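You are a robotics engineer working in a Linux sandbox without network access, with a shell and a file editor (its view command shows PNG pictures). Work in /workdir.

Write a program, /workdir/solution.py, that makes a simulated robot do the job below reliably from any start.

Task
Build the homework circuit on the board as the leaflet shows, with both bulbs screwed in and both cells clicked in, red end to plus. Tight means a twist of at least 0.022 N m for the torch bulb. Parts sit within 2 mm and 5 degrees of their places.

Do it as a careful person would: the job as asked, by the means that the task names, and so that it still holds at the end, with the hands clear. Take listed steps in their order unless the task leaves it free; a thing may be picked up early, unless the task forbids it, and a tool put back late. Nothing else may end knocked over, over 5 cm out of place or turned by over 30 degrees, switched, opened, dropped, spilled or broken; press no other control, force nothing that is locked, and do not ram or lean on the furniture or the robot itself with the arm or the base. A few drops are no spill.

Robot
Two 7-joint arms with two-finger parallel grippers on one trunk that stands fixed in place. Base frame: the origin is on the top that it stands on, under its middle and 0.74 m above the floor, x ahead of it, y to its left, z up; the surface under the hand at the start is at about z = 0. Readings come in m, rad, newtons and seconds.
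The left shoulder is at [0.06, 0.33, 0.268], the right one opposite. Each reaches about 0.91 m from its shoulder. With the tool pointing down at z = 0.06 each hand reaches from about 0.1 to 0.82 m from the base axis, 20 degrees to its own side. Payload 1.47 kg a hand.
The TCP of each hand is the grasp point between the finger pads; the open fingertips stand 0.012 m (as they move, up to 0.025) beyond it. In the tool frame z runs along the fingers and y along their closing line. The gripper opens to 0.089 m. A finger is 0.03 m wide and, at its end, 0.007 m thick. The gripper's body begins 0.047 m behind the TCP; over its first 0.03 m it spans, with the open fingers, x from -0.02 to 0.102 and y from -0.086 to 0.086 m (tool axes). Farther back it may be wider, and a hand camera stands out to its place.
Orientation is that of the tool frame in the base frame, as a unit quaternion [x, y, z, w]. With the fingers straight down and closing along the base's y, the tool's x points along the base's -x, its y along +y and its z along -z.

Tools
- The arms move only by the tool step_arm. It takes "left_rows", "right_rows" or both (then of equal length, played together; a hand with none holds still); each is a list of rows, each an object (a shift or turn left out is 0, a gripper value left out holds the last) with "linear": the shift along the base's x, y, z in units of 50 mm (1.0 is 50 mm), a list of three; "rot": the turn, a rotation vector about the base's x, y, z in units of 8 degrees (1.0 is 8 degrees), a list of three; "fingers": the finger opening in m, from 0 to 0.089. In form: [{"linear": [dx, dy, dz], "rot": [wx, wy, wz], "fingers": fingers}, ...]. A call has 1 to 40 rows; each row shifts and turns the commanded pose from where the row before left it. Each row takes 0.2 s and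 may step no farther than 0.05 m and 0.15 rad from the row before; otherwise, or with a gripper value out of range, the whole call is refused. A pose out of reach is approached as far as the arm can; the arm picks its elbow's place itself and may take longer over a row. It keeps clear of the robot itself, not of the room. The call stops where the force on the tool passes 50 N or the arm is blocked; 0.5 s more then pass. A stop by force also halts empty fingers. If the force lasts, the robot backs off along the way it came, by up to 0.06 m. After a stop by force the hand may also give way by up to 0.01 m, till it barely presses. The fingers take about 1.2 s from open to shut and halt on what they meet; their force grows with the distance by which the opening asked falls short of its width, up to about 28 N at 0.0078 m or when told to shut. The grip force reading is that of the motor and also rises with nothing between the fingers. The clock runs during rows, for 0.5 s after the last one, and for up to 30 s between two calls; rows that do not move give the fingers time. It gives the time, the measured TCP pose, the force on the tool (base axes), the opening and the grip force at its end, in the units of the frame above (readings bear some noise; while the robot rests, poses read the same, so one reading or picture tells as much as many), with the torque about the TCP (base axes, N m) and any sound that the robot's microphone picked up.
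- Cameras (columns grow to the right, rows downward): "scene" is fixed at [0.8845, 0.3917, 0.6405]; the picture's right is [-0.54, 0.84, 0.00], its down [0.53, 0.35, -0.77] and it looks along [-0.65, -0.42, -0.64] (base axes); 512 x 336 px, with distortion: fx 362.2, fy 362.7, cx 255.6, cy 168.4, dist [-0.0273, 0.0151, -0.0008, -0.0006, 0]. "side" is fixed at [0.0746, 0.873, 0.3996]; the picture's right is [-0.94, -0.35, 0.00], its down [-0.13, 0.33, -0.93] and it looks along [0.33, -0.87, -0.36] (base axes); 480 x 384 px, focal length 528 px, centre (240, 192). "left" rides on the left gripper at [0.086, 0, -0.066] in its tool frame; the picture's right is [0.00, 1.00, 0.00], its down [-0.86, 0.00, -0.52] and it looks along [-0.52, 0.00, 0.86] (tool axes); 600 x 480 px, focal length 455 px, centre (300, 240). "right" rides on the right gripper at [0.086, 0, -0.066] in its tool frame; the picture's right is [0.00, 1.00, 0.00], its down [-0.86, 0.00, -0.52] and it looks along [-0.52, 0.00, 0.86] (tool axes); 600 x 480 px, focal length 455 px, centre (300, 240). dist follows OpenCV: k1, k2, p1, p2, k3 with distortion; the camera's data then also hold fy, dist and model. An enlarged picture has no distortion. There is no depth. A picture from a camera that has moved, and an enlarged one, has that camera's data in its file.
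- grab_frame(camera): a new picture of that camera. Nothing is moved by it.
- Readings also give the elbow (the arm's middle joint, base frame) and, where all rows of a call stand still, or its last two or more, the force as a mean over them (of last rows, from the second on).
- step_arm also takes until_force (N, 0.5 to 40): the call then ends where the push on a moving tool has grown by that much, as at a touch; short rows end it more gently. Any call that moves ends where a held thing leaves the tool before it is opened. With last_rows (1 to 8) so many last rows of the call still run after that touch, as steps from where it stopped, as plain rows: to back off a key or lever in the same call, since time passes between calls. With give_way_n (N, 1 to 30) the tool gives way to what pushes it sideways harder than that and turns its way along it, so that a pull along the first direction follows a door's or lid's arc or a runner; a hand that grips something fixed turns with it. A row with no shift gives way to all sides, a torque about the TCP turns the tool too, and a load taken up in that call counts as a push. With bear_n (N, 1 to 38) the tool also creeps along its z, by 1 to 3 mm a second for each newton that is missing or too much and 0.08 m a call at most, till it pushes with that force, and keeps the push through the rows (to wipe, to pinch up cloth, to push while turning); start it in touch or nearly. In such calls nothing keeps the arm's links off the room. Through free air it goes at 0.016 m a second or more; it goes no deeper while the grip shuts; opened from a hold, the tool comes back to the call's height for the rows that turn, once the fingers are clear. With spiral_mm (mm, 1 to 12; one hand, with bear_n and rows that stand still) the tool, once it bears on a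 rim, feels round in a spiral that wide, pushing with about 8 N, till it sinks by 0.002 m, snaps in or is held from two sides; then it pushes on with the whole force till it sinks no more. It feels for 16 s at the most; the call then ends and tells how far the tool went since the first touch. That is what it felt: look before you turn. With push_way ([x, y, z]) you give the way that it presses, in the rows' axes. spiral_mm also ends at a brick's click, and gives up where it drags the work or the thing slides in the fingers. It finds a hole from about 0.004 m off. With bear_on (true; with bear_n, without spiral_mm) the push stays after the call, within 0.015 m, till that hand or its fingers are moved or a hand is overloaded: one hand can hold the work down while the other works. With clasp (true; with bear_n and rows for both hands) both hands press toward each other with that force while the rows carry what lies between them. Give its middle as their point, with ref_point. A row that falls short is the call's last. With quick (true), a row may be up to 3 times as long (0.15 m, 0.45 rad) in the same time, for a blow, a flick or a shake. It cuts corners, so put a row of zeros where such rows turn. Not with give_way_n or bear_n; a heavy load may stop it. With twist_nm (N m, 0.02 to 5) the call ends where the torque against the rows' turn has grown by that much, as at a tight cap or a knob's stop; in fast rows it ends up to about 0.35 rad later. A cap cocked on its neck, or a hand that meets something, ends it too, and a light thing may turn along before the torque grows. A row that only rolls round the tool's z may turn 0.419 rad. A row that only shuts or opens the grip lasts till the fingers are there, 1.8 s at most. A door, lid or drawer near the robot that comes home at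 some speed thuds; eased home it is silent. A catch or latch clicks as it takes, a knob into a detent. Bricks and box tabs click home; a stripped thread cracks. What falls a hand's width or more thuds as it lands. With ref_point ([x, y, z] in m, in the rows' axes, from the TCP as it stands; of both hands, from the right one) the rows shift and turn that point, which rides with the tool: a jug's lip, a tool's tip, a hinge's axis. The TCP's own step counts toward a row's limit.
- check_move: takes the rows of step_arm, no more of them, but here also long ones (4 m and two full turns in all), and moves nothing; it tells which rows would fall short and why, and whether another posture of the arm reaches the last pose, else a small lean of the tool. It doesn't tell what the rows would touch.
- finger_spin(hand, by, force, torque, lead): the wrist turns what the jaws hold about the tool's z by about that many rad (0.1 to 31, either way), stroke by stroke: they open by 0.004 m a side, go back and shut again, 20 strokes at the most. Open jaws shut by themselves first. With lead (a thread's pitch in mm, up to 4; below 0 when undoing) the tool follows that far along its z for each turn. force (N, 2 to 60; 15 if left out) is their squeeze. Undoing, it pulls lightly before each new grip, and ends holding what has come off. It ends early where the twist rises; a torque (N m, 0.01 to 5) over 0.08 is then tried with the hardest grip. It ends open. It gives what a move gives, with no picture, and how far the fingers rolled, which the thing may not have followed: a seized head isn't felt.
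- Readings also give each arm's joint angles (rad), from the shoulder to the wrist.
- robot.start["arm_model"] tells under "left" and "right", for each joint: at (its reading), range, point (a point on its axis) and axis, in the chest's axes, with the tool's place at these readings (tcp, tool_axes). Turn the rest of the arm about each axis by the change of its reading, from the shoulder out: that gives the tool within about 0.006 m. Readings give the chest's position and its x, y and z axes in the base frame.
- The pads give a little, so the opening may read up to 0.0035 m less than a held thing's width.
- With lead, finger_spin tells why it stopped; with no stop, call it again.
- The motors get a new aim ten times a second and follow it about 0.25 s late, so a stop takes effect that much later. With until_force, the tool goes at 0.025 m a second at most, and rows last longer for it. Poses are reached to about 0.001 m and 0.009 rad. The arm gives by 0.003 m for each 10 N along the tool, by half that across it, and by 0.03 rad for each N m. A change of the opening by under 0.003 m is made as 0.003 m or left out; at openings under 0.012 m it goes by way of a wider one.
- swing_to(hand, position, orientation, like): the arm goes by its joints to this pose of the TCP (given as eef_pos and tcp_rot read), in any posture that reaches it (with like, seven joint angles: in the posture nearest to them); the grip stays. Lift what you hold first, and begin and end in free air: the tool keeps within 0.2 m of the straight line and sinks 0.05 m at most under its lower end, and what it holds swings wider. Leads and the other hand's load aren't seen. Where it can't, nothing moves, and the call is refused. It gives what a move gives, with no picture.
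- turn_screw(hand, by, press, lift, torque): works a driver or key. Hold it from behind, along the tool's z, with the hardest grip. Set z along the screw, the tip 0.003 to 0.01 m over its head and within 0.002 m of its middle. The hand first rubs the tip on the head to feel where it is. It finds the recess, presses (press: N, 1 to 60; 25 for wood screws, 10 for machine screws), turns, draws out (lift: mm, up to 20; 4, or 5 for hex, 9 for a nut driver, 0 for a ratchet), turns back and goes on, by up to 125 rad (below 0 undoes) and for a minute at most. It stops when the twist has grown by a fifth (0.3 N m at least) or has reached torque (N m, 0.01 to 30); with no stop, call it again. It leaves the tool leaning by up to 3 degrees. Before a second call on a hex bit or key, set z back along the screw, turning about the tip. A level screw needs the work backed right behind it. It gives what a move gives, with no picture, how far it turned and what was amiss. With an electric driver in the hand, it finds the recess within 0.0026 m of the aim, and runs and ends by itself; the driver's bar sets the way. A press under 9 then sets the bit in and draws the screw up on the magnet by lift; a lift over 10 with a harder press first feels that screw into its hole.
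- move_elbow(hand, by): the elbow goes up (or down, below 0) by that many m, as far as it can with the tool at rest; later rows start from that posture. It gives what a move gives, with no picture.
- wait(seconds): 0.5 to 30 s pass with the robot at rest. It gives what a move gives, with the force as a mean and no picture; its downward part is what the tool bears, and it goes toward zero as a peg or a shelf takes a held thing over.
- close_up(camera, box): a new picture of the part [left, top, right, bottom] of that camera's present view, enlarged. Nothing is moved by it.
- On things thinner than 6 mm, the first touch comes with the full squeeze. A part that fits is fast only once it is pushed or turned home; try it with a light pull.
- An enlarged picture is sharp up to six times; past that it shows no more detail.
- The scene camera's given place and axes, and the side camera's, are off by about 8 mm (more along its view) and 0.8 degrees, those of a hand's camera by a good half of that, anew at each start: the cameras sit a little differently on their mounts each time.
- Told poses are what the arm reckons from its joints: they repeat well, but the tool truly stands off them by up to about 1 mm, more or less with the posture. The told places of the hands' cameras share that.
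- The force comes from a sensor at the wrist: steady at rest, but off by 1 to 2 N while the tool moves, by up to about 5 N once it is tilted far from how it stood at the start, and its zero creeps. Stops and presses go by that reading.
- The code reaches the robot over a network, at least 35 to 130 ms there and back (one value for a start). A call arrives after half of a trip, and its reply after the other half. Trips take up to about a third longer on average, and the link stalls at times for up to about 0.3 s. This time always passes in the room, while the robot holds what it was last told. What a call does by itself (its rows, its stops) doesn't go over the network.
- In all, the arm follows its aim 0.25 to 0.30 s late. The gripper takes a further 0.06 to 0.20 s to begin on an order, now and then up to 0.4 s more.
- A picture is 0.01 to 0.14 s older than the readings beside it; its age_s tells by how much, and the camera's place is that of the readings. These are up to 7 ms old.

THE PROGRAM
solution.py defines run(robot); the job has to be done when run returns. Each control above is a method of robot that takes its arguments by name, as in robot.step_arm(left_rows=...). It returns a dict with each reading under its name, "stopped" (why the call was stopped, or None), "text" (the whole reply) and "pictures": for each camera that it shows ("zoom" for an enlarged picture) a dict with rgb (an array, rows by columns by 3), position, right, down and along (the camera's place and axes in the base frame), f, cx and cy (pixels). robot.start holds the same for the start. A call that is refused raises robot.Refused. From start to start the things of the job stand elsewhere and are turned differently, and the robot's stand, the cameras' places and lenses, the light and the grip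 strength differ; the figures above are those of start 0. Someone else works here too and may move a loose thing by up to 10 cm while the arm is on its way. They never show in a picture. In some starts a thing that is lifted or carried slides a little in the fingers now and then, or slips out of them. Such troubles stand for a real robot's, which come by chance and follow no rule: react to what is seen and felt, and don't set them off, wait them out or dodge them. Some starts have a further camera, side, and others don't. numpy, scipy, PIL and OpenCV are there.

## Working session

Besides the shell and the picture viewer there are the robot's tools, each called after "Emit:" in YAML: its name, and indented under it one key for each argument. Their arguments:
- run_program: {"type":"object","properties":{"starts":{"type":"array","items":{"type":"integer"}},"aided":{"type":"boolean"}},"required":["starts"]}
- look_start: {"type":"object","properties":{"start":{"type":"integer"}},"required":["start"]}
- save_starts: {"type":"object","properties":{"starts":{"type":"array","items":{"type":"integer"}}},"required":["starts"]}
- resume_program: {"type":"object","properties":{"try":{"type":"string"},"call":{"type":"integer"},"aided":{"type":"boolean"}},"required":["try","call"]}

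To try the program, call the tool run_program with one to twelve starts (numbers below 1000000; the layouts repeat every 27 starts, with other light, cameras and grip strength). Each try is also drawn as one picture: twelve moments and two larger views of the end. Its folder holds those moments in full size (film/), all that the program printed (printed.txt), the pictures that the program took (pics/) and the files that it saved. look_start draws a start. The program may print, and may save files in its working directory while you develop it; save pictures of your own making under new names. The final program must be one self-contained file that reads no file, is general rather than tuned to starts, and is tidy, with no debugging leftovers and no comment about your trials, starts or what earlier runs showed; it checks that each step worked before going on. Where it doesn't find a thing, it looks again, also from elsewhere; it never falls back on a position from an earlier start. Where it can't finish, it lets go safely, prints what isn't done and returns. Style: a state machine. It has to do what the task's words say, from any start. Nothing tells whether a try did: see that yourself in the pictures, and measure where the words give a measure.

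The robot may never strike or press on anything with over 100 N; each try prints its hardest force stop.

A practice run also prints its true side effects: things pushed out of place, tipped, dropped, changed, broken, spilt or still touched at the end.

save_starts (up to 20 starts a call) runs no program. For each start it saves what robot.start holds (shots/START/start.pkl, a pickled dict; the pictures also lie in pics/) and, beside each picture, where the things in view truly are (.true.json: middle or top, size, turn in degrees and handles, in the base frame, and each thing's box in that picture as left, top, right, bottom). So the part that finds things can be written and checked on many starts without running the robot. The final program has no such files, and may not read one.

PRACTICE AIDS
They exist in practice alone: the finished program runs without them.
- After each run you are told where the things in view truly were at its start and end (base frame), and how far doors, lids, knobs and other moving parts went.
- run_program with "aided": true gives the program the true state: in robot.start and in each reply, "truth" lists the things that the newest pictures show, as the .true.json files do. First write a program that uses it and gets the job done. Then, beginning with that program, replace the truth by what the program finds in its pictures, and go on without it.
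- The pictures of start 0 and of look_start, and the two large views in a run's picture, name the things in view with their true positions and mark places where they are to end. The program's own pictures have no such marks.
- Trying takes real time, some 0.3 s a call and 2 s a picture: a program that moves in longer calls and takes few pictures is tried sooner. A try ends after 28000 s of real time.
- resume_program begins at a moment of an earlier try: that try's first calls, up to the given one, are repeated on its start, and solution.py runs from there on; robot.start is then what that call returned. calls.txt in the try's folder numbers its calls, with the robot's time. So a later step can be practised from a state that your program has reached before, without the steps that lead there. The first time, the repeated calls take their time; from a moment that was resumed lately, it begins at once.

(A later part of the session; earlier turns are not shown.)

```bash
cd /workdir && wc -l src/*.py && cat build.sh && ls
```

```text
    97 src/a_frames.py
   170 src/b_things.py
   168 src/c_kinematics.py
   120 src/d_views.py
   160 src/e_fit.py
   235 src/f_find.py
   163 src/g_room.py
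   229 src/h_arm.py
   287 src/i_plan.py
   144 src/j_scout.py
   347 src/k_job.py
  2120 total
#!/bin/sh
# build.sh [debug [RUN RECNUMBER CALL | - - -] [extra.py]]
cd /workdir; cat src/[a-y]_*.py > solution.py
if [ "$1" = debug ]; then cat tools/debug_tail.py >> solution.py
 if [ -n "$2" ] && [ "$2" != - ]; then echo "_RESUME=('$2',$3,$4)" >> solution.py; else echo "_RESUME=None" >> solution.py; fi
 [ -n "$5" ] && cat $5 >> solution.py
fi
python -c "import ast;ast.parse(open('solution.py').read())"; wc -l solution.py
build.sh
pics
runs
shots
solution.py
src
start0
tools
viz
```

```bash
cd /workdir && cat src/a_frames.py src/b_things.py src/c_kinematics.py
```

```text
"""Builds the homework circuit: blocks onto their pins, cells into their cradles, bulbs into their sockets.

The hand cameras survey the table and are calibrated on the board. A state machine then takes the parts in the
leaflet's order. Each part is looked at before it is gripped, measured in the fingers, pushed home under force
control and checked. Lengths are in m, angles in rad, and a pose is a 4 x 4 matrix in the base frame.
"""
import itertools
from collections import Counter
from contextlib import contextmanager
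from dataclasses import dataclass, field

import cv2
import numpy as np
from scipy import ndimage
from scipy.sparse.csgraph import dijkstra
from scipy.spatial.transform import Rotation

# ---------------------------------------------------------------------------------------------------------------------
# Frames
# ---------------------------------------------------------------------------------------------------------------------

DEG = np.pi / 180


def frame(position=(0, 0, 0), rotation=np.eye(3)):
    pose = np.eye(4)
    pose[:3, :3] = rotation
    pose[:3, 3] = position
    return pose


def shift(x=0.0, y=0.0, z=0.0):
    return frame((x, y, z))


def turn(x=0.0, y=0.0, z=0.0):
    """The turn with this rotation vector."""
    return frame(rotation=cv2.Rodrigues(np.array([x, y, z], float))[0])


def nudge(six):
    """The pose made of a shift and a rotation vector."""
    return shift(*six[:3]) @ turn(*six[3:])


def inverse(pose):
    return np.linalg.inv(pose)


def apply(pose, points):
    return np.asarray(points) @ np.swapaxes(pose[..., :3, :3], -1, -2) + pose[..., None, :3, 3]


def rotation_vector(pose):
    return Rotation.from_matrix(pose[:3, :3]).as_rotvec()


def heading(pose):
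    return np.arctan2(pose[1, 0], pose[0, 0])


def close_to(a, b, distance, angle):
    return np.linalg.norm(a[:3, 3] - b[:3, 3]) < distance and np.linalg.norm(rotation_vector(inverse(a) @ b)) < angle


def unit(vectors):
    return vectors / np.maximum(np.linalg.norm(vectors, axis=-1, keepdims=True), 1e-12)


@dataclass
class Box:
    pose: np.ndarray
    half: np.ndarray

    @classmethod
    def between(cls, low, high):
        low, high = np.array(low), np.array(high)
        return cls(frame((low + high) / 2), abs(high - low) / 2)

    def moved(self, pose):
        return Box(pose @ self.pose, self.half)

    def corners(self):
        return apply(self.pose, np.array(list(itertools.product((-1, 1), repeat=3))) * self.half)

    def distance(self, points):
        beyond = abs((points - self.pose[:3, 3]) @ self.pose[:3, :3]) - self.half
        return np.linalg.norm(np.maximum(beyond, 0), axis=-1) + np.minimum(beyond.max(-1), 0)

    def hides(self, points, eye):
        """Which of the points the box hides from the eye."""
        start = (points - self.pose[:3, 3]) @ self.pose[:3, :3]
        way = unit((eye - points) @ self.pose[:3, :3]) + 1e-12
        a, b = (-self.half - start) / way, (self.half - start) / way
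        return np.maximum(a, b).min(-1) > np.maximum(np.minimum(a, b).max(-1), 0) + 2e-4


# ---------------------------------------------------------------------------------------------------------------------
# The board and the parts
# ---------------------------------------------------------------------------------------------------------------------
# The board's frame lies in the middle of its top, with x toward the cradles. A part's frame lies in the middle of its
# body or its glass, with x along it: toward a cell's red end and toward a bulb's thread.

BOARD_TOP = 0.012
BOARD_HALF = np.array([0.1, 0.135])
PITCH = 0.07
STRIP_WIDTH = 0.006
STRIP_LENGTH = 0.021
PIN_SIZE = (0.002, 0.01)
CRADLES = ((0.07, 0.0), (0.07, 0.07))
CRADLE_BOXES = [Box.between((x - 0.0095, y - 0.0295, 0), (x + 0.0095, y + 0.0295, 0.0155)) for x, y in CRADLES]
CRADLE_WALLS = [Box.between((x - 0.0085, y + end * 0.026, 0), (x + 0.0085, y + end * 0.0295, 0.016))
                for x, y in CRADLES for end in (-1, 1)]
BLOCK_HALF = np.array([0.025, 0.009, 0.008])
CELL_RADIUS = 0.007
GLASS_RADIUS = 0.0075
BULB_FOOT = 0.0203
SOCKET_RIM = 0.018
RACK_FLOOR = 0.005


def board_strips():
    """The node and the direction of each brass strip."""
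    nodes = [np.array([i, j, 0]) * PITCH for i in (-1, 0, 1) for j in (-1.5, -0.5, 0.5, 1.5)]
    for node, other in itertools.permutations(nodes, 2):
        middle = (node + other)[:2] / 2
        if np.linalg.norm(other - node) < 1.1 * PITCH and not any(np.allclose(middle, place) for place in CRADLES):
            yield node, unit(other - node)


STRIPS = list(board_strips())
PINS = np.array([(node + 0.018 * way)[:2] for node, way in STRIPS])


@dataclass
class Solid:
    """A convex piece of one colour."""
    colour: str
    points: np.ndarray

    def __post_init__(self):
        self.box = Box.between(self.points.min(0), self.points.max(0))


def rod(colour, axis, profile, centre=(0, 0, 0)):
    """A solid of revolution about a part's axis; the profile lists (place along the axis, radius)."""
    rings = [(along, radius * np.cos(a), radius * np.sin(a))
             for along, radius in profile for a in np.arange(0, 360, 15) * DEG]
    return Solid(colour, np.roll(rings, axis, axis=1) + centre)


def block(colour, *fittings):
    eyelets = [rod("brass", 2, [(BLOCK_HALF[2], 0.0042)], (x, 0, 0)) for x in (-0.017, 0.017)]
    return [Solid(colour, Box(np.eye(4), BLOCK_HALF).corners()), *fittings, *eyelets]


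SOLIDS = {
    "switch": block("red", rod("pale", 2, [(0.008, 0.0075), (0.011, 0.0075)]),
                    rod("pale", 2, [(0.011, 0.005), (0.018, 0.005), (0.019, 0.0045)])),
    "resistor": block("green", rod("pale", 0, [(-0.009, 0.0032), (0.009, 0.0032)], (0, 0, 0.0114))),
    "holder": block("yellow", rod("brass", 2, [(0.008, 0.007), (SOCKET_RIM, 0.007)])),
    "link": block("blue"),
    "cell": [rod("blue", 0, [(-0.025, CELL_RADIUS), (0.0098, CELL_RADIUS)]),
             rod("red", 0, [(0.0098, 0.0072), (0.023, 0.0072)])],
    "bulb": [rod("pale", 0, [(-0.0087, 0.0045), (-0.008, 0.0062), (-0.0068, 0.0072), (-0.005, GLASS_RADIUS),
                             (0.005, GLASS_RADIUS), (0.009, 0.0048)]),
             rod("pale", 0, [(0.009, 0.0045), (0.0194, 0.0045), (BULB_FOOT, 0.0036)])],
}


ROUND = ("cell", "bulb")

# The points of each part that the pads may meet.
BODIES = {kind: solids[0].points for kind, solids in SOLIDS.items()}
BODIES["cell"] = rod("blue", 0, [(-0.025, CELL_RADIUS), (0.025, CELL_RADIUS)]).points
BODIES["bulb"] = np.concatenate([solid.points for solid in SOLIDS["bulb"]])


def extent(kind):
    """The box round a part, in its own frame."""
    points = np.concatenate([solid.points for solid in SOLIDS[kind]])
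    return Box.between(points.min(0), points.max(0))


def resting(kind, pose):
    """The pose moved up or down till the part touches the table."""
    return shift(z=-min(apply(pose, solid.points)[:, 2].min() for solid in SOLIDS[kind])) @ pose


def lyings(kind):
    """How a part may lie on the table: the right way up, on its ends, on its sides, upside down."""
    if kind == "bulb":
        return [shift(z=0.0072) @ turn(y=-3 * DEG)]
    rolls = {"cell": (), "link": (90, -90, 180)}.get(kind, (90, -90))
    turns = [turn(y=pitch * DEG) for pitch in (0, 90, -90)] + [turn(x=roll * DEG) for roll in rolls]
    return [resting(kind, pose) for pose in turns]


LYINGS = {kind: lyings(kind) for kind in SOLIDS}


@dataclass(eq=False)
class Part:
    kind: str
    pose: np.ndarray

    def boxes(self):
        return [solid.box.moved(self.pose) for solid in SOLIDS[self.kind] if solid.box.half.min() > 1e-4]

    @property
    def lying(self):
        """The way to lie on the table that is nearest to how the part lies."""
        return max(LYINGS[self.kind], key=lambda lying: lying[2, :3] @ self.pose[2, :3])

    @property
    def tipped(self):
        return self.lying is not LYINGS[self.kind][0]

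    @property
    def raised(self):
        return (self.pose - self.lying)[2, 3] > 0.65 * RACK_FLOOR

    def flattened(self):
        """The part's pose if it lay flat on the table."""
        return shift(*self.pose[:2, 3]) @ turn(z=heading(self.pose @ inverse(self.lying))) @ self.lying

    def lies_flat(self):
        """Whether the part lies about flat on the table, or seems to lie even lower."""
        span, flat = extent(self.kind), self.flattened()
        pose = shift(z=max((flat - self.pose)[2, 3], 0)) @ self.pose
        return abs(span.moved(flat).corners() - span.moved(pose).corners()).max() < 0.0025


@dataclass(eq=False)
class Slot:
    """A place of the circuit.

    It has the leaflet's step, its part's final pose in the board's frame, and the height above that pose at which the
    part comes to rest before it is clicked or screwed home.
    """
    step: int
    kind: str
    pose: np.ndarray
    entry: float = 0.0
    part: Part = None
    done: bool = False

    def __str__(self):
        return f"the {self.kind} at ({self.pose[0, 3]:.3f}, {self.pose[1, 3]:.3f}) on the board"


def circuit():
    """The places in the order of the leaflet's steps."""
    along_x, along_y = np.eye(4), turn(z=-90 * DEG)
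    blocks = [(2, "switch", 0.07, -0.07, along_y), (2, "resistor", -0.035, -0.035, along_x),
              (2, "holder", 0, 0, along_y), (2, "holder", -0.07, 0, along_y),
              (3, "link", 0.035, 0.105, along_x), (3, "link", 0, 0.07, along_y), (3, "link", -0.035, 0.035, along_x),
              (3, "link", 0, -0.07, along_y), (3, "link", 0.035, -0.105, along_x)]
    return ([Slot(step, kind, shift(x, y, BLOCK_HALF[2]) @ way) for step, kind, x, y, way in blocks]
            + [Slot(4, "cell", shift(x, y, 0.011) @ along_y, 0.0055) for x, y in CRADLES]
            + [Slot(4, "bulb", shift(x, y, 0.016 + BULB_FOOT) @ turn(y=90 * DEG), 0.004)
               for _, kind, x, y, _ in blocks if kind == "holder"])


NEEDED = Counter(slot.kind for slot in circuit())


# ---------------------------------------------------------------------------------------------------------------------
# Kinematics
# ---------------------------------------------------------------------------------------------------------------------

TOOL_DOWN = turn(y=np.pi)
CAMERA_MOUNT = shift(0.0865, 0, -0.0661) @ turn(z=90 * DEG) @ turn(x=-31.14 * DEG)
WIDE_OPEN = 0.089

# Balls (x, y, z from the shoulder, radius) over the right arm's second to sixth link in the zero posture.
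# The left arm is its mirror image.
LINK_BALLS = (
    [(0, 0, 0, 0.055), (0, 0.045, 0, 0.052), (0, 0.085, 0, 0.053), (0, 0.088, 0.06, 0.05), (0, 0.085, 0.125, 0.052),
     (0, 0.04, 0.125, 0.05), (0, 0, 0.125, 0.05), (0, 0, 0.18, 0.048)],
    [(0.008, 0, 0.235, 0.05), (0.052, 0.025, 0.293, 0.05), (0.052, -0.02, 0.293, 0.05)],
    [(0.052, -0.072, 0.293, 0.05), (0.015, -0.072, 0.34, 0.048), (-0.025, -0.07, 0.38, 0.05),
     (-0.025, -0.025, 0.38, 0.048), (-0.025, 0.01, 0.38, 0.046), (-0.025, 0, 0.43, 0.046)],
    [(-0.025, 0, 0.475, 0.045), (-0.025, -0.015, 0.525, 0.045), (-0.025, -0.045, 0.58, 0.042),
     (-0.025, -0.045, 0.636, 0.046)],
    [(-0.025, 0.02, 0.636, 0.047), (-0.065, 0, 0.636, 0.046)])
UPPER_ARM, LOWER_ARM = slice(0, 8), slice(19, None)


def fingertip(gap):
    """How far the fingertips stand beyond the TCP."""
    return np.interp(gap, (0, 0.018, 0.032, 0.05, 0.089), (0.0246, 0.0252, 0.0248, 0.023, 0.0123))


def finger_boxes(gap):
    tip = fingertip(gap)
    steps = ((tip, tip - 0.012, 0.007), (tip - 0.012, tip - 0.04, 0.013), (tip - 0.04, tip - 0.075, 0.022))
    return [Box.between((-0.0155, side * gap / 2, far), (0.0155, side * (gap / 2 + thick), near))
            for side in (-1, 1) for far, near, thick in steps]


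def hand_balls(gap):
    """The hand as balls (x, y, z, radius) in the tool frame."""
    tip = fingertip(gap)
    knuckle = np.array([gap / 2 + 0.009, tip - 0.047])
    crank = np.array([0.04 + 0.36 * gap, -0.04 - 0.3 * gap])
    balls = []
    for side in (-1, 1):
        balls += [(x, side * (gap / 2 + 0.0035), tip - z, 0.0035)
                  for x in (-0.0125, -0.006, 0, 0.006, 0.0125) for z in (0.003, 0.01)]
        balls += [(x, side * (gap / 2 + 0.0065), tip - z, 0.0065)
                  for x in (-0.0095, 0, 0.0095) for z in (0.018, 0.028, 0.038)]
        balls += [(x, side * y, z, 0.012) for x in (-0.007, 0.007) for y, z in np.linspace(knuckle, crank, 4)]
        balls += [(0, side * 0.026, z, radius) for z, radius in ((-0.072, 0.028), (-0.1, 0.031), (-0.13, 0.035))]
    balls += [(0, 0, z, 0.043) for z in (-0.155, -0.185, -0.215, -0.25, -0.28)]
    balls += [(-0.04, 0, -0.09, 0.021), (-0.04, 0, -0.108, 0.021)]
    balls += [(0.095, 0, -0.079, 0.022), (0.072, 0, -0.095, 0.018), (0.048, 0, -0.11, 0.018)]
    return np.array(balls)


def guard_balls(gap):
    """The coarser balls by which the robot keeps its hand off the arms' bases."""
    pairs = ((gap / 2 - 0.002, 0.0136, 0.019), (0.048 + 0.25 * gap, -0.046, 0.013))
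    return np.array([(0, side * y, z, radius) for side in (-1, 1) for y, z, radius in pairs]
                    + [(0.077, 0, -0.0845, 0.032), (0.01, 0, -0.113, 0.068)])


def angle_about(axis, a, b):
    """The turn about the axis that takes direction a toward direction b."""
    return np.arctan2(np.cross(a, b) @ axis, (a * b).sum(-1) - (a @ axis) * (b @ axis))


def two_turns(outer, inner, a, b, sign):
    """The turns about two axes at right angles that take vector a to vector b."""
    along_outer, along_inner = b @ outer, a @ inner
    rest = (a * a).sum(-1) - along_outer ** 2 - along_inner ** 2
    across = sign * np.sqrt(np.where(rest >= 0, rest, np.nan))
    middle = (along_outer[:, None] * outer + along_inner[:, None] * inner
              + across[:, None] * np.cross(outer, inner))
    return angle_about(outer, middle, b), angle_about(inner, a, middle)


def crossing(point_a, axis_a, point_b, axis_b):
    along = np.linalg.lstsq(np.stack([axis_a, -axis_b], 1), point_b - point_a, rcond=None)[0]
    return point_a + along[0] * axis_a


class Chain:
    """The seven joints of one arm, reckoned from the posture in which they all read zero."""

    def __init__(self, start, hand):
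        model = start["arm_model"][hand]
        chest = frame(start["chest position"], np.array(start["chest axes"]).T)
        self.low, self.high = np.array(model["range"]).T
        self.set_axes(apply(chest, model["point"]), unit(np.array(model["axis"]) @ chest[:3, :3].T))
        back = self.links(-np.array(model["at"]))
        self.tool = back[6] @ chest @ frame(model["tcp"], np.array(model["tool_axes"]).T)
        self.set_axes(apply(back, self.points[:, None])[:, 0], (back[:, :3, :3] @ self.axes[..., None])[..., 0])
        self.shoulder = crossing(self.points[0], self.axes[0], self.points[1], self.axes[1])
        self.wrist = crossing(self.points[4], self.axes[4], self.points[5], self.axes[5])
        self.elbow = self.points[3] + self.axes[3] * ((self.shoulder - self.points[3]) @ self.axes[3])
        self.link_balls = [np.array(balls) * (1, -np.sign(self.shoulder[1]), 1, 1) for balls in LINK_BALLS]

    def set_axes(self, points, axes):
        self.points, self.axes = points, axes
        self.twists = np.zeros((7, 4, 4))
        self.twists[:, :3, :3] = np.cross(np.eye(3), axes[:, None])
        self.twists[:, :3, 3] = np.cross(points, axes)

    def joint(self, index, angle):
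        twist, angle = self.twists[index], np.asarray(angle)[..., None, None]
        return np.eye(4) + np.sin(angle) * twist + (1 - np.cos(angle)) * (twist @ twist)

    def links(self, postures):
        """How each link has moved from the zero posture; the first index is the link."""
        return np.array(list(itertools.accumulate((self.joint(i, postures[..., i]) for i in range(7)), np.matmul)))

    def tool_pose(self, postures):
        return self.links(postures)[6] @ self.tool

    def postures(self, tool):
        """The postures that give this tool pose, in steps of the last joint."""
        rolls = np.arange(-170, 171, 5) * DEG
        roll = np.tile(rolls, 4)
        wrist_sign = np.repeat((1, -1, 1, -1), len(rolls))
        shoulder_sign = np.repeat((1, 1, -1, -1), len(rolls))
        sixth = tool @ inverse(self.tool) @ self.joint(6, -roll)
        span = apply(inverse(sixth), [self.shoulder])[:, 0] - self.wrist
        upper, fore = self.shoulder - self.elbow, self.wrist - self.elbow
        cosine = (upper @ upper + fore @ fore - (span * span).sum(-1)) / (2 * np.sqrt((upper @ upper) * (fore @ fore)))
        bend = angle_about(self.axes[3], fore, upper) - np.arccos(np.where(abs(cosine) <= 1, cosine, np.nan))
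        target = apply(self.joint(3, -bend), [self.shoulder])[:, 0] - self.wrist
        q5, q6 = two_turns(self.axes[4], self.axes[5], span, target, wrist_sign)
        third = (sixth @ self.joint(5, -q6) @ self.joint(4, -q5) @ self.joint(3, -bend))[:, :3, :3]
        q1, q2 = two_turns(self.axes[0], self.axes[1], np.tile(self.axes[2], (len(roll), 1)), third @ self.axes[2],
                           shoulder_sign)
        rest = (self.joint(1, -q2) @ self.joint(0, -q1))[:, :3, :3] @ third
        q3 = angle_about(self.axes[2], self.axes[1], rest @ self.axes[1])
        found = (np.stack([q1, q2, q3, bend, q5, q6, roll], 1) - self.low) % (2 * np.pi) + self.low
        return found[self.allows(found)]

    def allows(self, postures):
        return ((postures > self.low + 0.06) & (postures < self.high - 0.06)).all(-1)

    def along(self, posture, tools):
        """The postures that take the tool through these poses with the least movement, as far as it gets."""
        found = [posture]
        for tool in tools:
            for _ in range(4):
                links = self.links(posture)
                now = links[6] @ self.tool
                miss = np.append((tool - now)[:3, 3], rotation_vector(tool @ inverse(now)))
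                axes = (links[:, :3, :3] @ self.axes[..., None])[..., 0]
                levers = now[:3, 3] - apply(links, self.points[:, None])[:, 0]
                posture = posture + np.linalg.lstsq(np.hstack([np.cross(axes, levers), axes]).T, miss, rcond=None)[0]
            if abs(miss).max() > 0.001 or abs(posture - found[-1]).max() > 0.7 or not self.allows(posture):
                break
            found.append(posture)
        return np.array(found)

    def strain(self, postures):
        """How awkward postures are: twisted, stretched or near a joint's stop."""
        room = np.minimum(postures - self.low, self.high - postures)
        return (0.5 * postures[..., 2] ** 2 + 0.25 * postures[..., 4] ** 2
                + 12 * (np.maximum(0.45 - room, 0) ** 2).sum(-1) + 6 * np.maximum(1.0 - postures[..., 3], 0) ** 2
                + np.maximum(-postures[..., 5], 0))

    def balls(self, postures, in_hand):
        """Centres and radii of balls that cover the moving links and what rides on the tool."""
        links = self.links(postures)
        centres = [apply(link, balls[:, :3] + self.shoulder) for link, balls in zip(links[1:], self.link_balls)]
        centres.append(apply(links[6] @ self.tool, in_hand[:, :3]))
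        return np.concatenate(centres, -2), np.concatenate([*self.link_balls, in_hand])[:, 3]
```

```bash
cd /workdir && cat src/d_views.py src/e_fit.py
```

```text
# ---------------------------------------------------------------------------------------------------------------------
# Pictures and the board in them
# ---------------------------------------------------------------------------------------------------------------------


@dataclass
class Camera:
    """What is learnt about a camera: how it sits off its told place, and the gains that balance its colours."""
    offset: np.ndarray = field(default_factory=lambda: np.eye(4))
    gains: np.ndarray = field(default_factory=lambda: np.ones(3, np.float32))


class View:
    def __init__(self, picture, camera, gap=None):
        self.rgb = np.asarray(picture["rgb"], np.uint8)
        self.told = frame(picture["position"], np.array([picture["right"], picture["down"], picture["along"]]).T)
        self.told[:3, :3] = Rotation.from_matrix(self.told[:3, :3]).as_matrix()
        self.lens = np.array([[picture["f"], 0, picture["cx"] - 0.5], [0, picture["f"], picture["cy"] - 0.5], [0, 0, 1]])
        self.size = np.array(self.rgb.shape[1::-1])
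        self.camera, self.gap = camera, gap

    @property
    def pose(self):
        return self.told @ self.camera.offset

    @property
    def eye(self):
        return self.pose[:3, 3]

    @property
    def tool(self):
        return self.told @ inverse(CAMERA_MOUNT)

    def fingers(self):
        return [] if self.gap is None else [box.moved(self.tool) for box in finger_boxes(self.gap)]

    def colours(self):
        return self.rgb * self.camera.gains

    def project(self, points, pose=None):
        pose = self.pose if pose is None else pose
        rays = (points - pose[:3, 3]) @ pose[:3, :3] @ self.lens.T
        return rays[..., :2] / np.maximum(rays[..., 2:], 1e-4)

    def pixels(self, length, pose):
        """How many pixels a length spans at a thing's distance."""
        return length * self.lens[0, 0] / np.linalg.norm(pose[:3, 3] - self.eye)

    def shows(self, pixels, border=0):
        return ((pixels >= border) & (pixels <= self.size - 1 - border)).all(-1)

    def at(self, pixels):
        """The colours at those of the pixels that lie in the picture."""
        columns, rows = np.round(pixels[self.shows(pixels)]).astype(int).T
        return self.rgb[rows, columns].astype(np.float32)

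    def on_level(self, pixels, height):
        """The points at this height that the pixels show."""
        rays = np.insert(np.asarray(pixels, float), 2, 1, axis=-1) @ inverse(self.lens).T @ self.pose[:3, :3].T
        return self.eye + rays * (height - self.eye[2]) / np.minimum(rays[..., 2:], -1e-6)

    def plan(self, image, origin, step, shape, height, blank=0):
        """The image laid onto a level grid whose rows run along x and whose columns run along y."""
        grid = np.array([[0, step, origin[0]], [step, 0, origin[1]], [0, 0, height], [0, 0, 1]])
        warp = self.lens @ (inverse(self.pose) @ grid)[:3]
        flat = cv2.warpPerspective(image, warp, tuple(shape[::-1]), flags=cv2.INTER_LINEAR | cv2.WARP_INVERSE_MAP,
                                   borderValue=blank)
        flat[np.add.outer(np.arange(shape[0]) * warp[2, 1], np.arange(shape[1]) * warp[2, 0]) < -warp[2, 2]] = blank
        return flat


def silhouettes(view, boxes, margin):
    mask = np.zeros(view.rgb.shape[:2], np.uint8)
    for box in boxes:
        corners = Box(box.pose, box.half + margin).corners()
        if ((corners - view.eye) @ view.pose[:3, 2]).min() > 0.01:
            cv2.fillConvexPoly(mask, cv2.convexHull(np.round(view.project(corners)).astype(np.int32)), 1)
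    return mask > 0


def board_template(step, yaw):
    """The board as its blue light shows it, on a grid like that of View.plan."""
    fine = step / 3
    image = np.full((3 * (2 * int(0.175 / step) + 1),) * 2, 0.15, np.float32)

    def paint(box, value):
        corners = box.moved(turn(z=yaw)).corners()[:, 1::-1] / fine + (len(image) - 1) / 2
        cv2.fillConvexPoly(image, cv2.convexHull(np.round(corners).astype(np.int32)), value)

    paint(Box(np.eye(4), np.append(BOARD_HALF, 0)), 1.0)
    for node, way in STRIPS:
        across = np.cross((0, 0, 1), way) * STRIP_WIDTH / 2
        paint(Box.between(node - across, node + way * STRIP_LENGTH + across), 0.2)
    for box in CRADLE_BOXES:
        paint(box, 0.0)
    return cv2.resize(image, None, fx=1 / 3, fy=1 / 3, interpolation=cv2.INTER_AREA)


def find_board(view, near=None):
    """The board's rough pose in a view and how well it matches, searched everywhere or near a known pose."""
    if near is None:
        step, origin, span, yaws = 0.004, np.array([-0.15, -1.0]), (1.1, 2.0), np.arange(-180, 180, 4) * DEG
    else:
        step, origin, span, yaws = 0.002, near[:2, 3] - 0.24, (0.48, 0.48), heading(near) + np.arange(-6, 7) * DEG
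    flat = view.plan(view.rgb[..., 2].astype(np.float32), origin, step, (np.array(span) / step).astype(int), BOARD_TOP)

    def detail(image):
        return image - cv2.GaussianBlur(image, None, 0.012 / step)

    flat, best = detail(flat), (None, -1.0)
    flat[::2, ::2] += 0.5
    for yaw in yaws:
        template = detail(board_template(step, yaw))
        _, score, _, corner = cv2.minMaxLoc(cv2.matchTemplate(flat, template, cv2.TM_CCOEFF_NORMED))
        if score > best[1]:
            x, y = origin + (np.array(corner[::-1]) + len(template) // 2) * step
            best = (shift(x, y, BOARD_TOP) @ turn(z=yaw), score)
    return best


# ---------------------------------------------------------------------------------------------------------------------
# Fitting shapes to the edges in pictures
# ---------------------------------------------------------------------------------------------------------------------

EDGE_STEP = 0.5

# How far a hand's camera may sit off its mount, and the hand off its told pose.
MOUNT_SPREAD = [0.0035, 0.0035, 0.0055] + [0.4 * DEG] * 3
HAND_SPREAD = [0.0005] * 3 + [0.15 * DEG] * 3


@dataclass
class Edges:
    """Points of a model, and the lines in a view on which they were found."""
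    view: View
    points: np.ndarray
    normals: np.ndarray
    lines: np.ndarray
    sought: int

    def misses(self, pose, camera=None):
        return (self.view.project(apply(pose, self.points), camera) * self.normals).sum(-1) - self.lines


def seek_edges(view, pose, points, tangents, inward, reach, strength, hiders=()):
    """Looks across the model's edges, as far as the reach, for the strongest step in the picture."""
    places = apply(pose, points)
    pixels = view.project(places)
    along = unit(view.project(apply(pose, points + 1e-4 * tangents)) - pixels)
    normals = along[:, ::-1] * (1, -1)
    normals *= np.where(((view.project(apply(pose, inward)) - pixels) * normals).sum(-1) > 0, -1, 1)[:, None]
    radius = int(max(2.0, view.pixels(reach, pose)) / EDGE_STEP) + 8
    seen = view.shows(pixels, 5)
    for box in [*view.fingers(), *hiders]:
        seen &= ~box.hides(places, view.eye)
    points, pixels, normals = points[seen], pixels[seen], normals[seen]
    if not seen.any():
        return Edges(view, points, normals, np.zeros(0), 0)
    offsets = np.arange(-radius, radius + 1) * EDGE_STEP
    across = (pixels[:, None] + offsets[:, None] * normals[:, None]).astype(np.float32)
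    aside = (normals[:, None, ::-1] * (1, -1)).astype(np.float32)
    profile = sum(cv2.remap(view.rgb, across + k * aside, None, cv2.INTER_LINEAR, borderMode=cv2.BORDER_REPLICATE)
                  .astype(np.float32) for k in (-1, 0, 1)) / 3 * view.camera.gains
    steps = strength(profile) * np.exp(-0.7 * (offsets / (radius * EDGE_STEP)) ** 2)
    peak = steps[:, 7:-7].argmax(1) + 7
    before, best, after = (steps[np.arange(len(peak)), peak + k] for k in (-1, 0, 1))
    found = (best > 1) & (best >= np.maximum(before, after))
    offset = offsets[peak] + EDGE_STEP * 0.5 * (before - after) / np.minimum(before - 2 * best + after, -1e-6)
    return Edges(view, points[found], normals[found], ((pixels * normals).sum(-1) + offset)[found], len(points))


def slope(profile):
    return ndimage.gaussian_filter1d(profile, 1.5, axis=1, order=1) / EDGE_STEP


def solve(misses, start, spread, scale, weight):
    """Robust least squares for unknowns that are expected within the spread about zero."""
    unknowns = np.array(start, float)
    for _ in range(5):
        miss = misses(unknowns)
        if not len(miss):
            break
        slopes = np.stack([(misses(unknowns + step) - miss) / 1e-6 for step in np.eye(len(unknowns)) * 1e-6], 1)
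        weights = weight / (1 + (miss / scale) ** 2) ** 2
        firmness = 1 / np.asarray(spread) ** 2
        unknowns -= np.linalg.solve((slopes.T * weights) @ slopes + np.diag(firmness),
                                    (slopes.T * weights) @ miss + firmness * unknowns)
    return unknowns


@dataclass
class Fit:
    pose: np.ndarray
    edges: list

    def hits(self):
        return np.array([(abs(edges.misses(self.pose)) < max(1.5, edges.view.pixels(0.0004, self.pose))).sum()
                         for edges in self.edges])

    def shares(self):
        return self.hits() / np.maximum([edges.sought for edges in self.edges], 20)

    @property
    def share(self):
        """How much of what should be in sight was found where it should be."""
        return self.hits().sum() / max(sum(edges.sought for edges in self.edges), 20)


def settle(seek, views, pose, spread, reaches):
    """Moves a pose, within the spread along and about its own axes, till the model lies on the views' edges."""
    unknowns, found = np.zeros(6), []
    for reach in reaches:
        found = [seek(view, pose @ nudge(unknowns), reach) for view in views]
        pixels = max(view.pixels(reach, pose) for view in views)

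        def misses(trial):
            moved = pose @ nudge(trial)
            return np.concatenate([edges.misses(moved) for edges in found])

        count = sum(len(edges.lines) for edges in found)
        unknowns = solve(misses, unknowns, spread, max(pixels, 1.5), 100 / max(count, 100))
    return Fit(pose @ nudge(unknowns), found)


def strip_edges():
    """Points on the strips' long edges, with the edge's direction and a point inside."""
    return np.array([(node + along * way + side * STRIP_WIDTH / 2 * np.cross((0, 0, 1), way), way, node + along * way)
                     for node, way in STRIPS for along in np.linspace(0.007, 0.014, 4) for side in (-1, 1)])


STRIP_EDGES = np.swapaxes(strip_edges(), 0, 1)


def fit_board(view, pose, spread, reaches, hiders=()):
    hiders = [*hiders, *(box.moved(pose) for box in CRADLE_BOXES)]

    def brass_to_board(profile):
        return slope(profile[..., 2]) / (0.04 * profile[..., 2].max(1, keepdims=True) + 2)

    def seek(view, pose, reach):
        return seek_edges(view, pose, *STRIP_EDGES, reach, brass_to_board, hiders)

    return settle(seek, [view], pose, spread, reaches)


def sight_board(view, rough):
    """The board's fit in a far view, where it may show well off the rough pose, or None."""
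    pose, score = find_board(view, rough)
    fit = fit_board(view, pose, [0.005] * 3 + [0.02] * 3, (0.005, 0.003, 0.002))
    return fit if score > 0.45 and fit.share > 0.6 else None


def calibrate(fits):
    """Finds the board's pose, and each camera's offset and colour balance, from fits of the board."""
    found = [fit.edges[0] for fit in fits]
    cameras = list({id(edges.view.camera): edges.view.camera for edges in found}.values())
    middle = shift(*np.median([fit.pose[:2, 3] for fit in fits], axis=0), BOARD_TOP) @ turn(z=heading(fits[0].pose))

    def misses(unknowns):
        board, sixes = middle @ shift(*unknowns[:2]) @ turn(z=unknowns[2]), unknowns[3:].reshape(-1, 6)
        for camera, six in zip(cameras, sixes):
            camera.offset = nudge(six)
        return np.concatenate([edges.misses(board, edges.view.tool @ nudge(six) @ CAMERA_MOUNT @ edges.view.camera.offset)
                               for edges, six in zip(found, sixes[len(cameras):])])

    spread = [0.1] * 3 + MOUNT_SPREAD * len(cameras) + HAND_SPREAD * len(found)
    unknowns = np.zeros(len(spread))
    for scale in (50, 1.5):
        unknowns = solve(misses, unknowns, spread, scale, 4)
    misses(unknowns)
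    if abs(unknowns / spread).max() > 7:
        raise Trouble("the views of the board disagree")
    board = middle @ shift(*unknowns[:2]) @ turn(z=unknowns[2])
    bare = apply(board, [(x, y, 0) for x in (-0.035, 0.035) for y in (-0.07, 0, 0.07)])
    for camera in cameras:
        tints = np.concatenate([edges.view.at(edges.view.project(bare)) for edges in found if edges.view.camera is camera])
        camera.gains = (1 / np.median(tints / tints[:, 1:2].clip(1), axis=0)).astype(np.float32)
    return board
```

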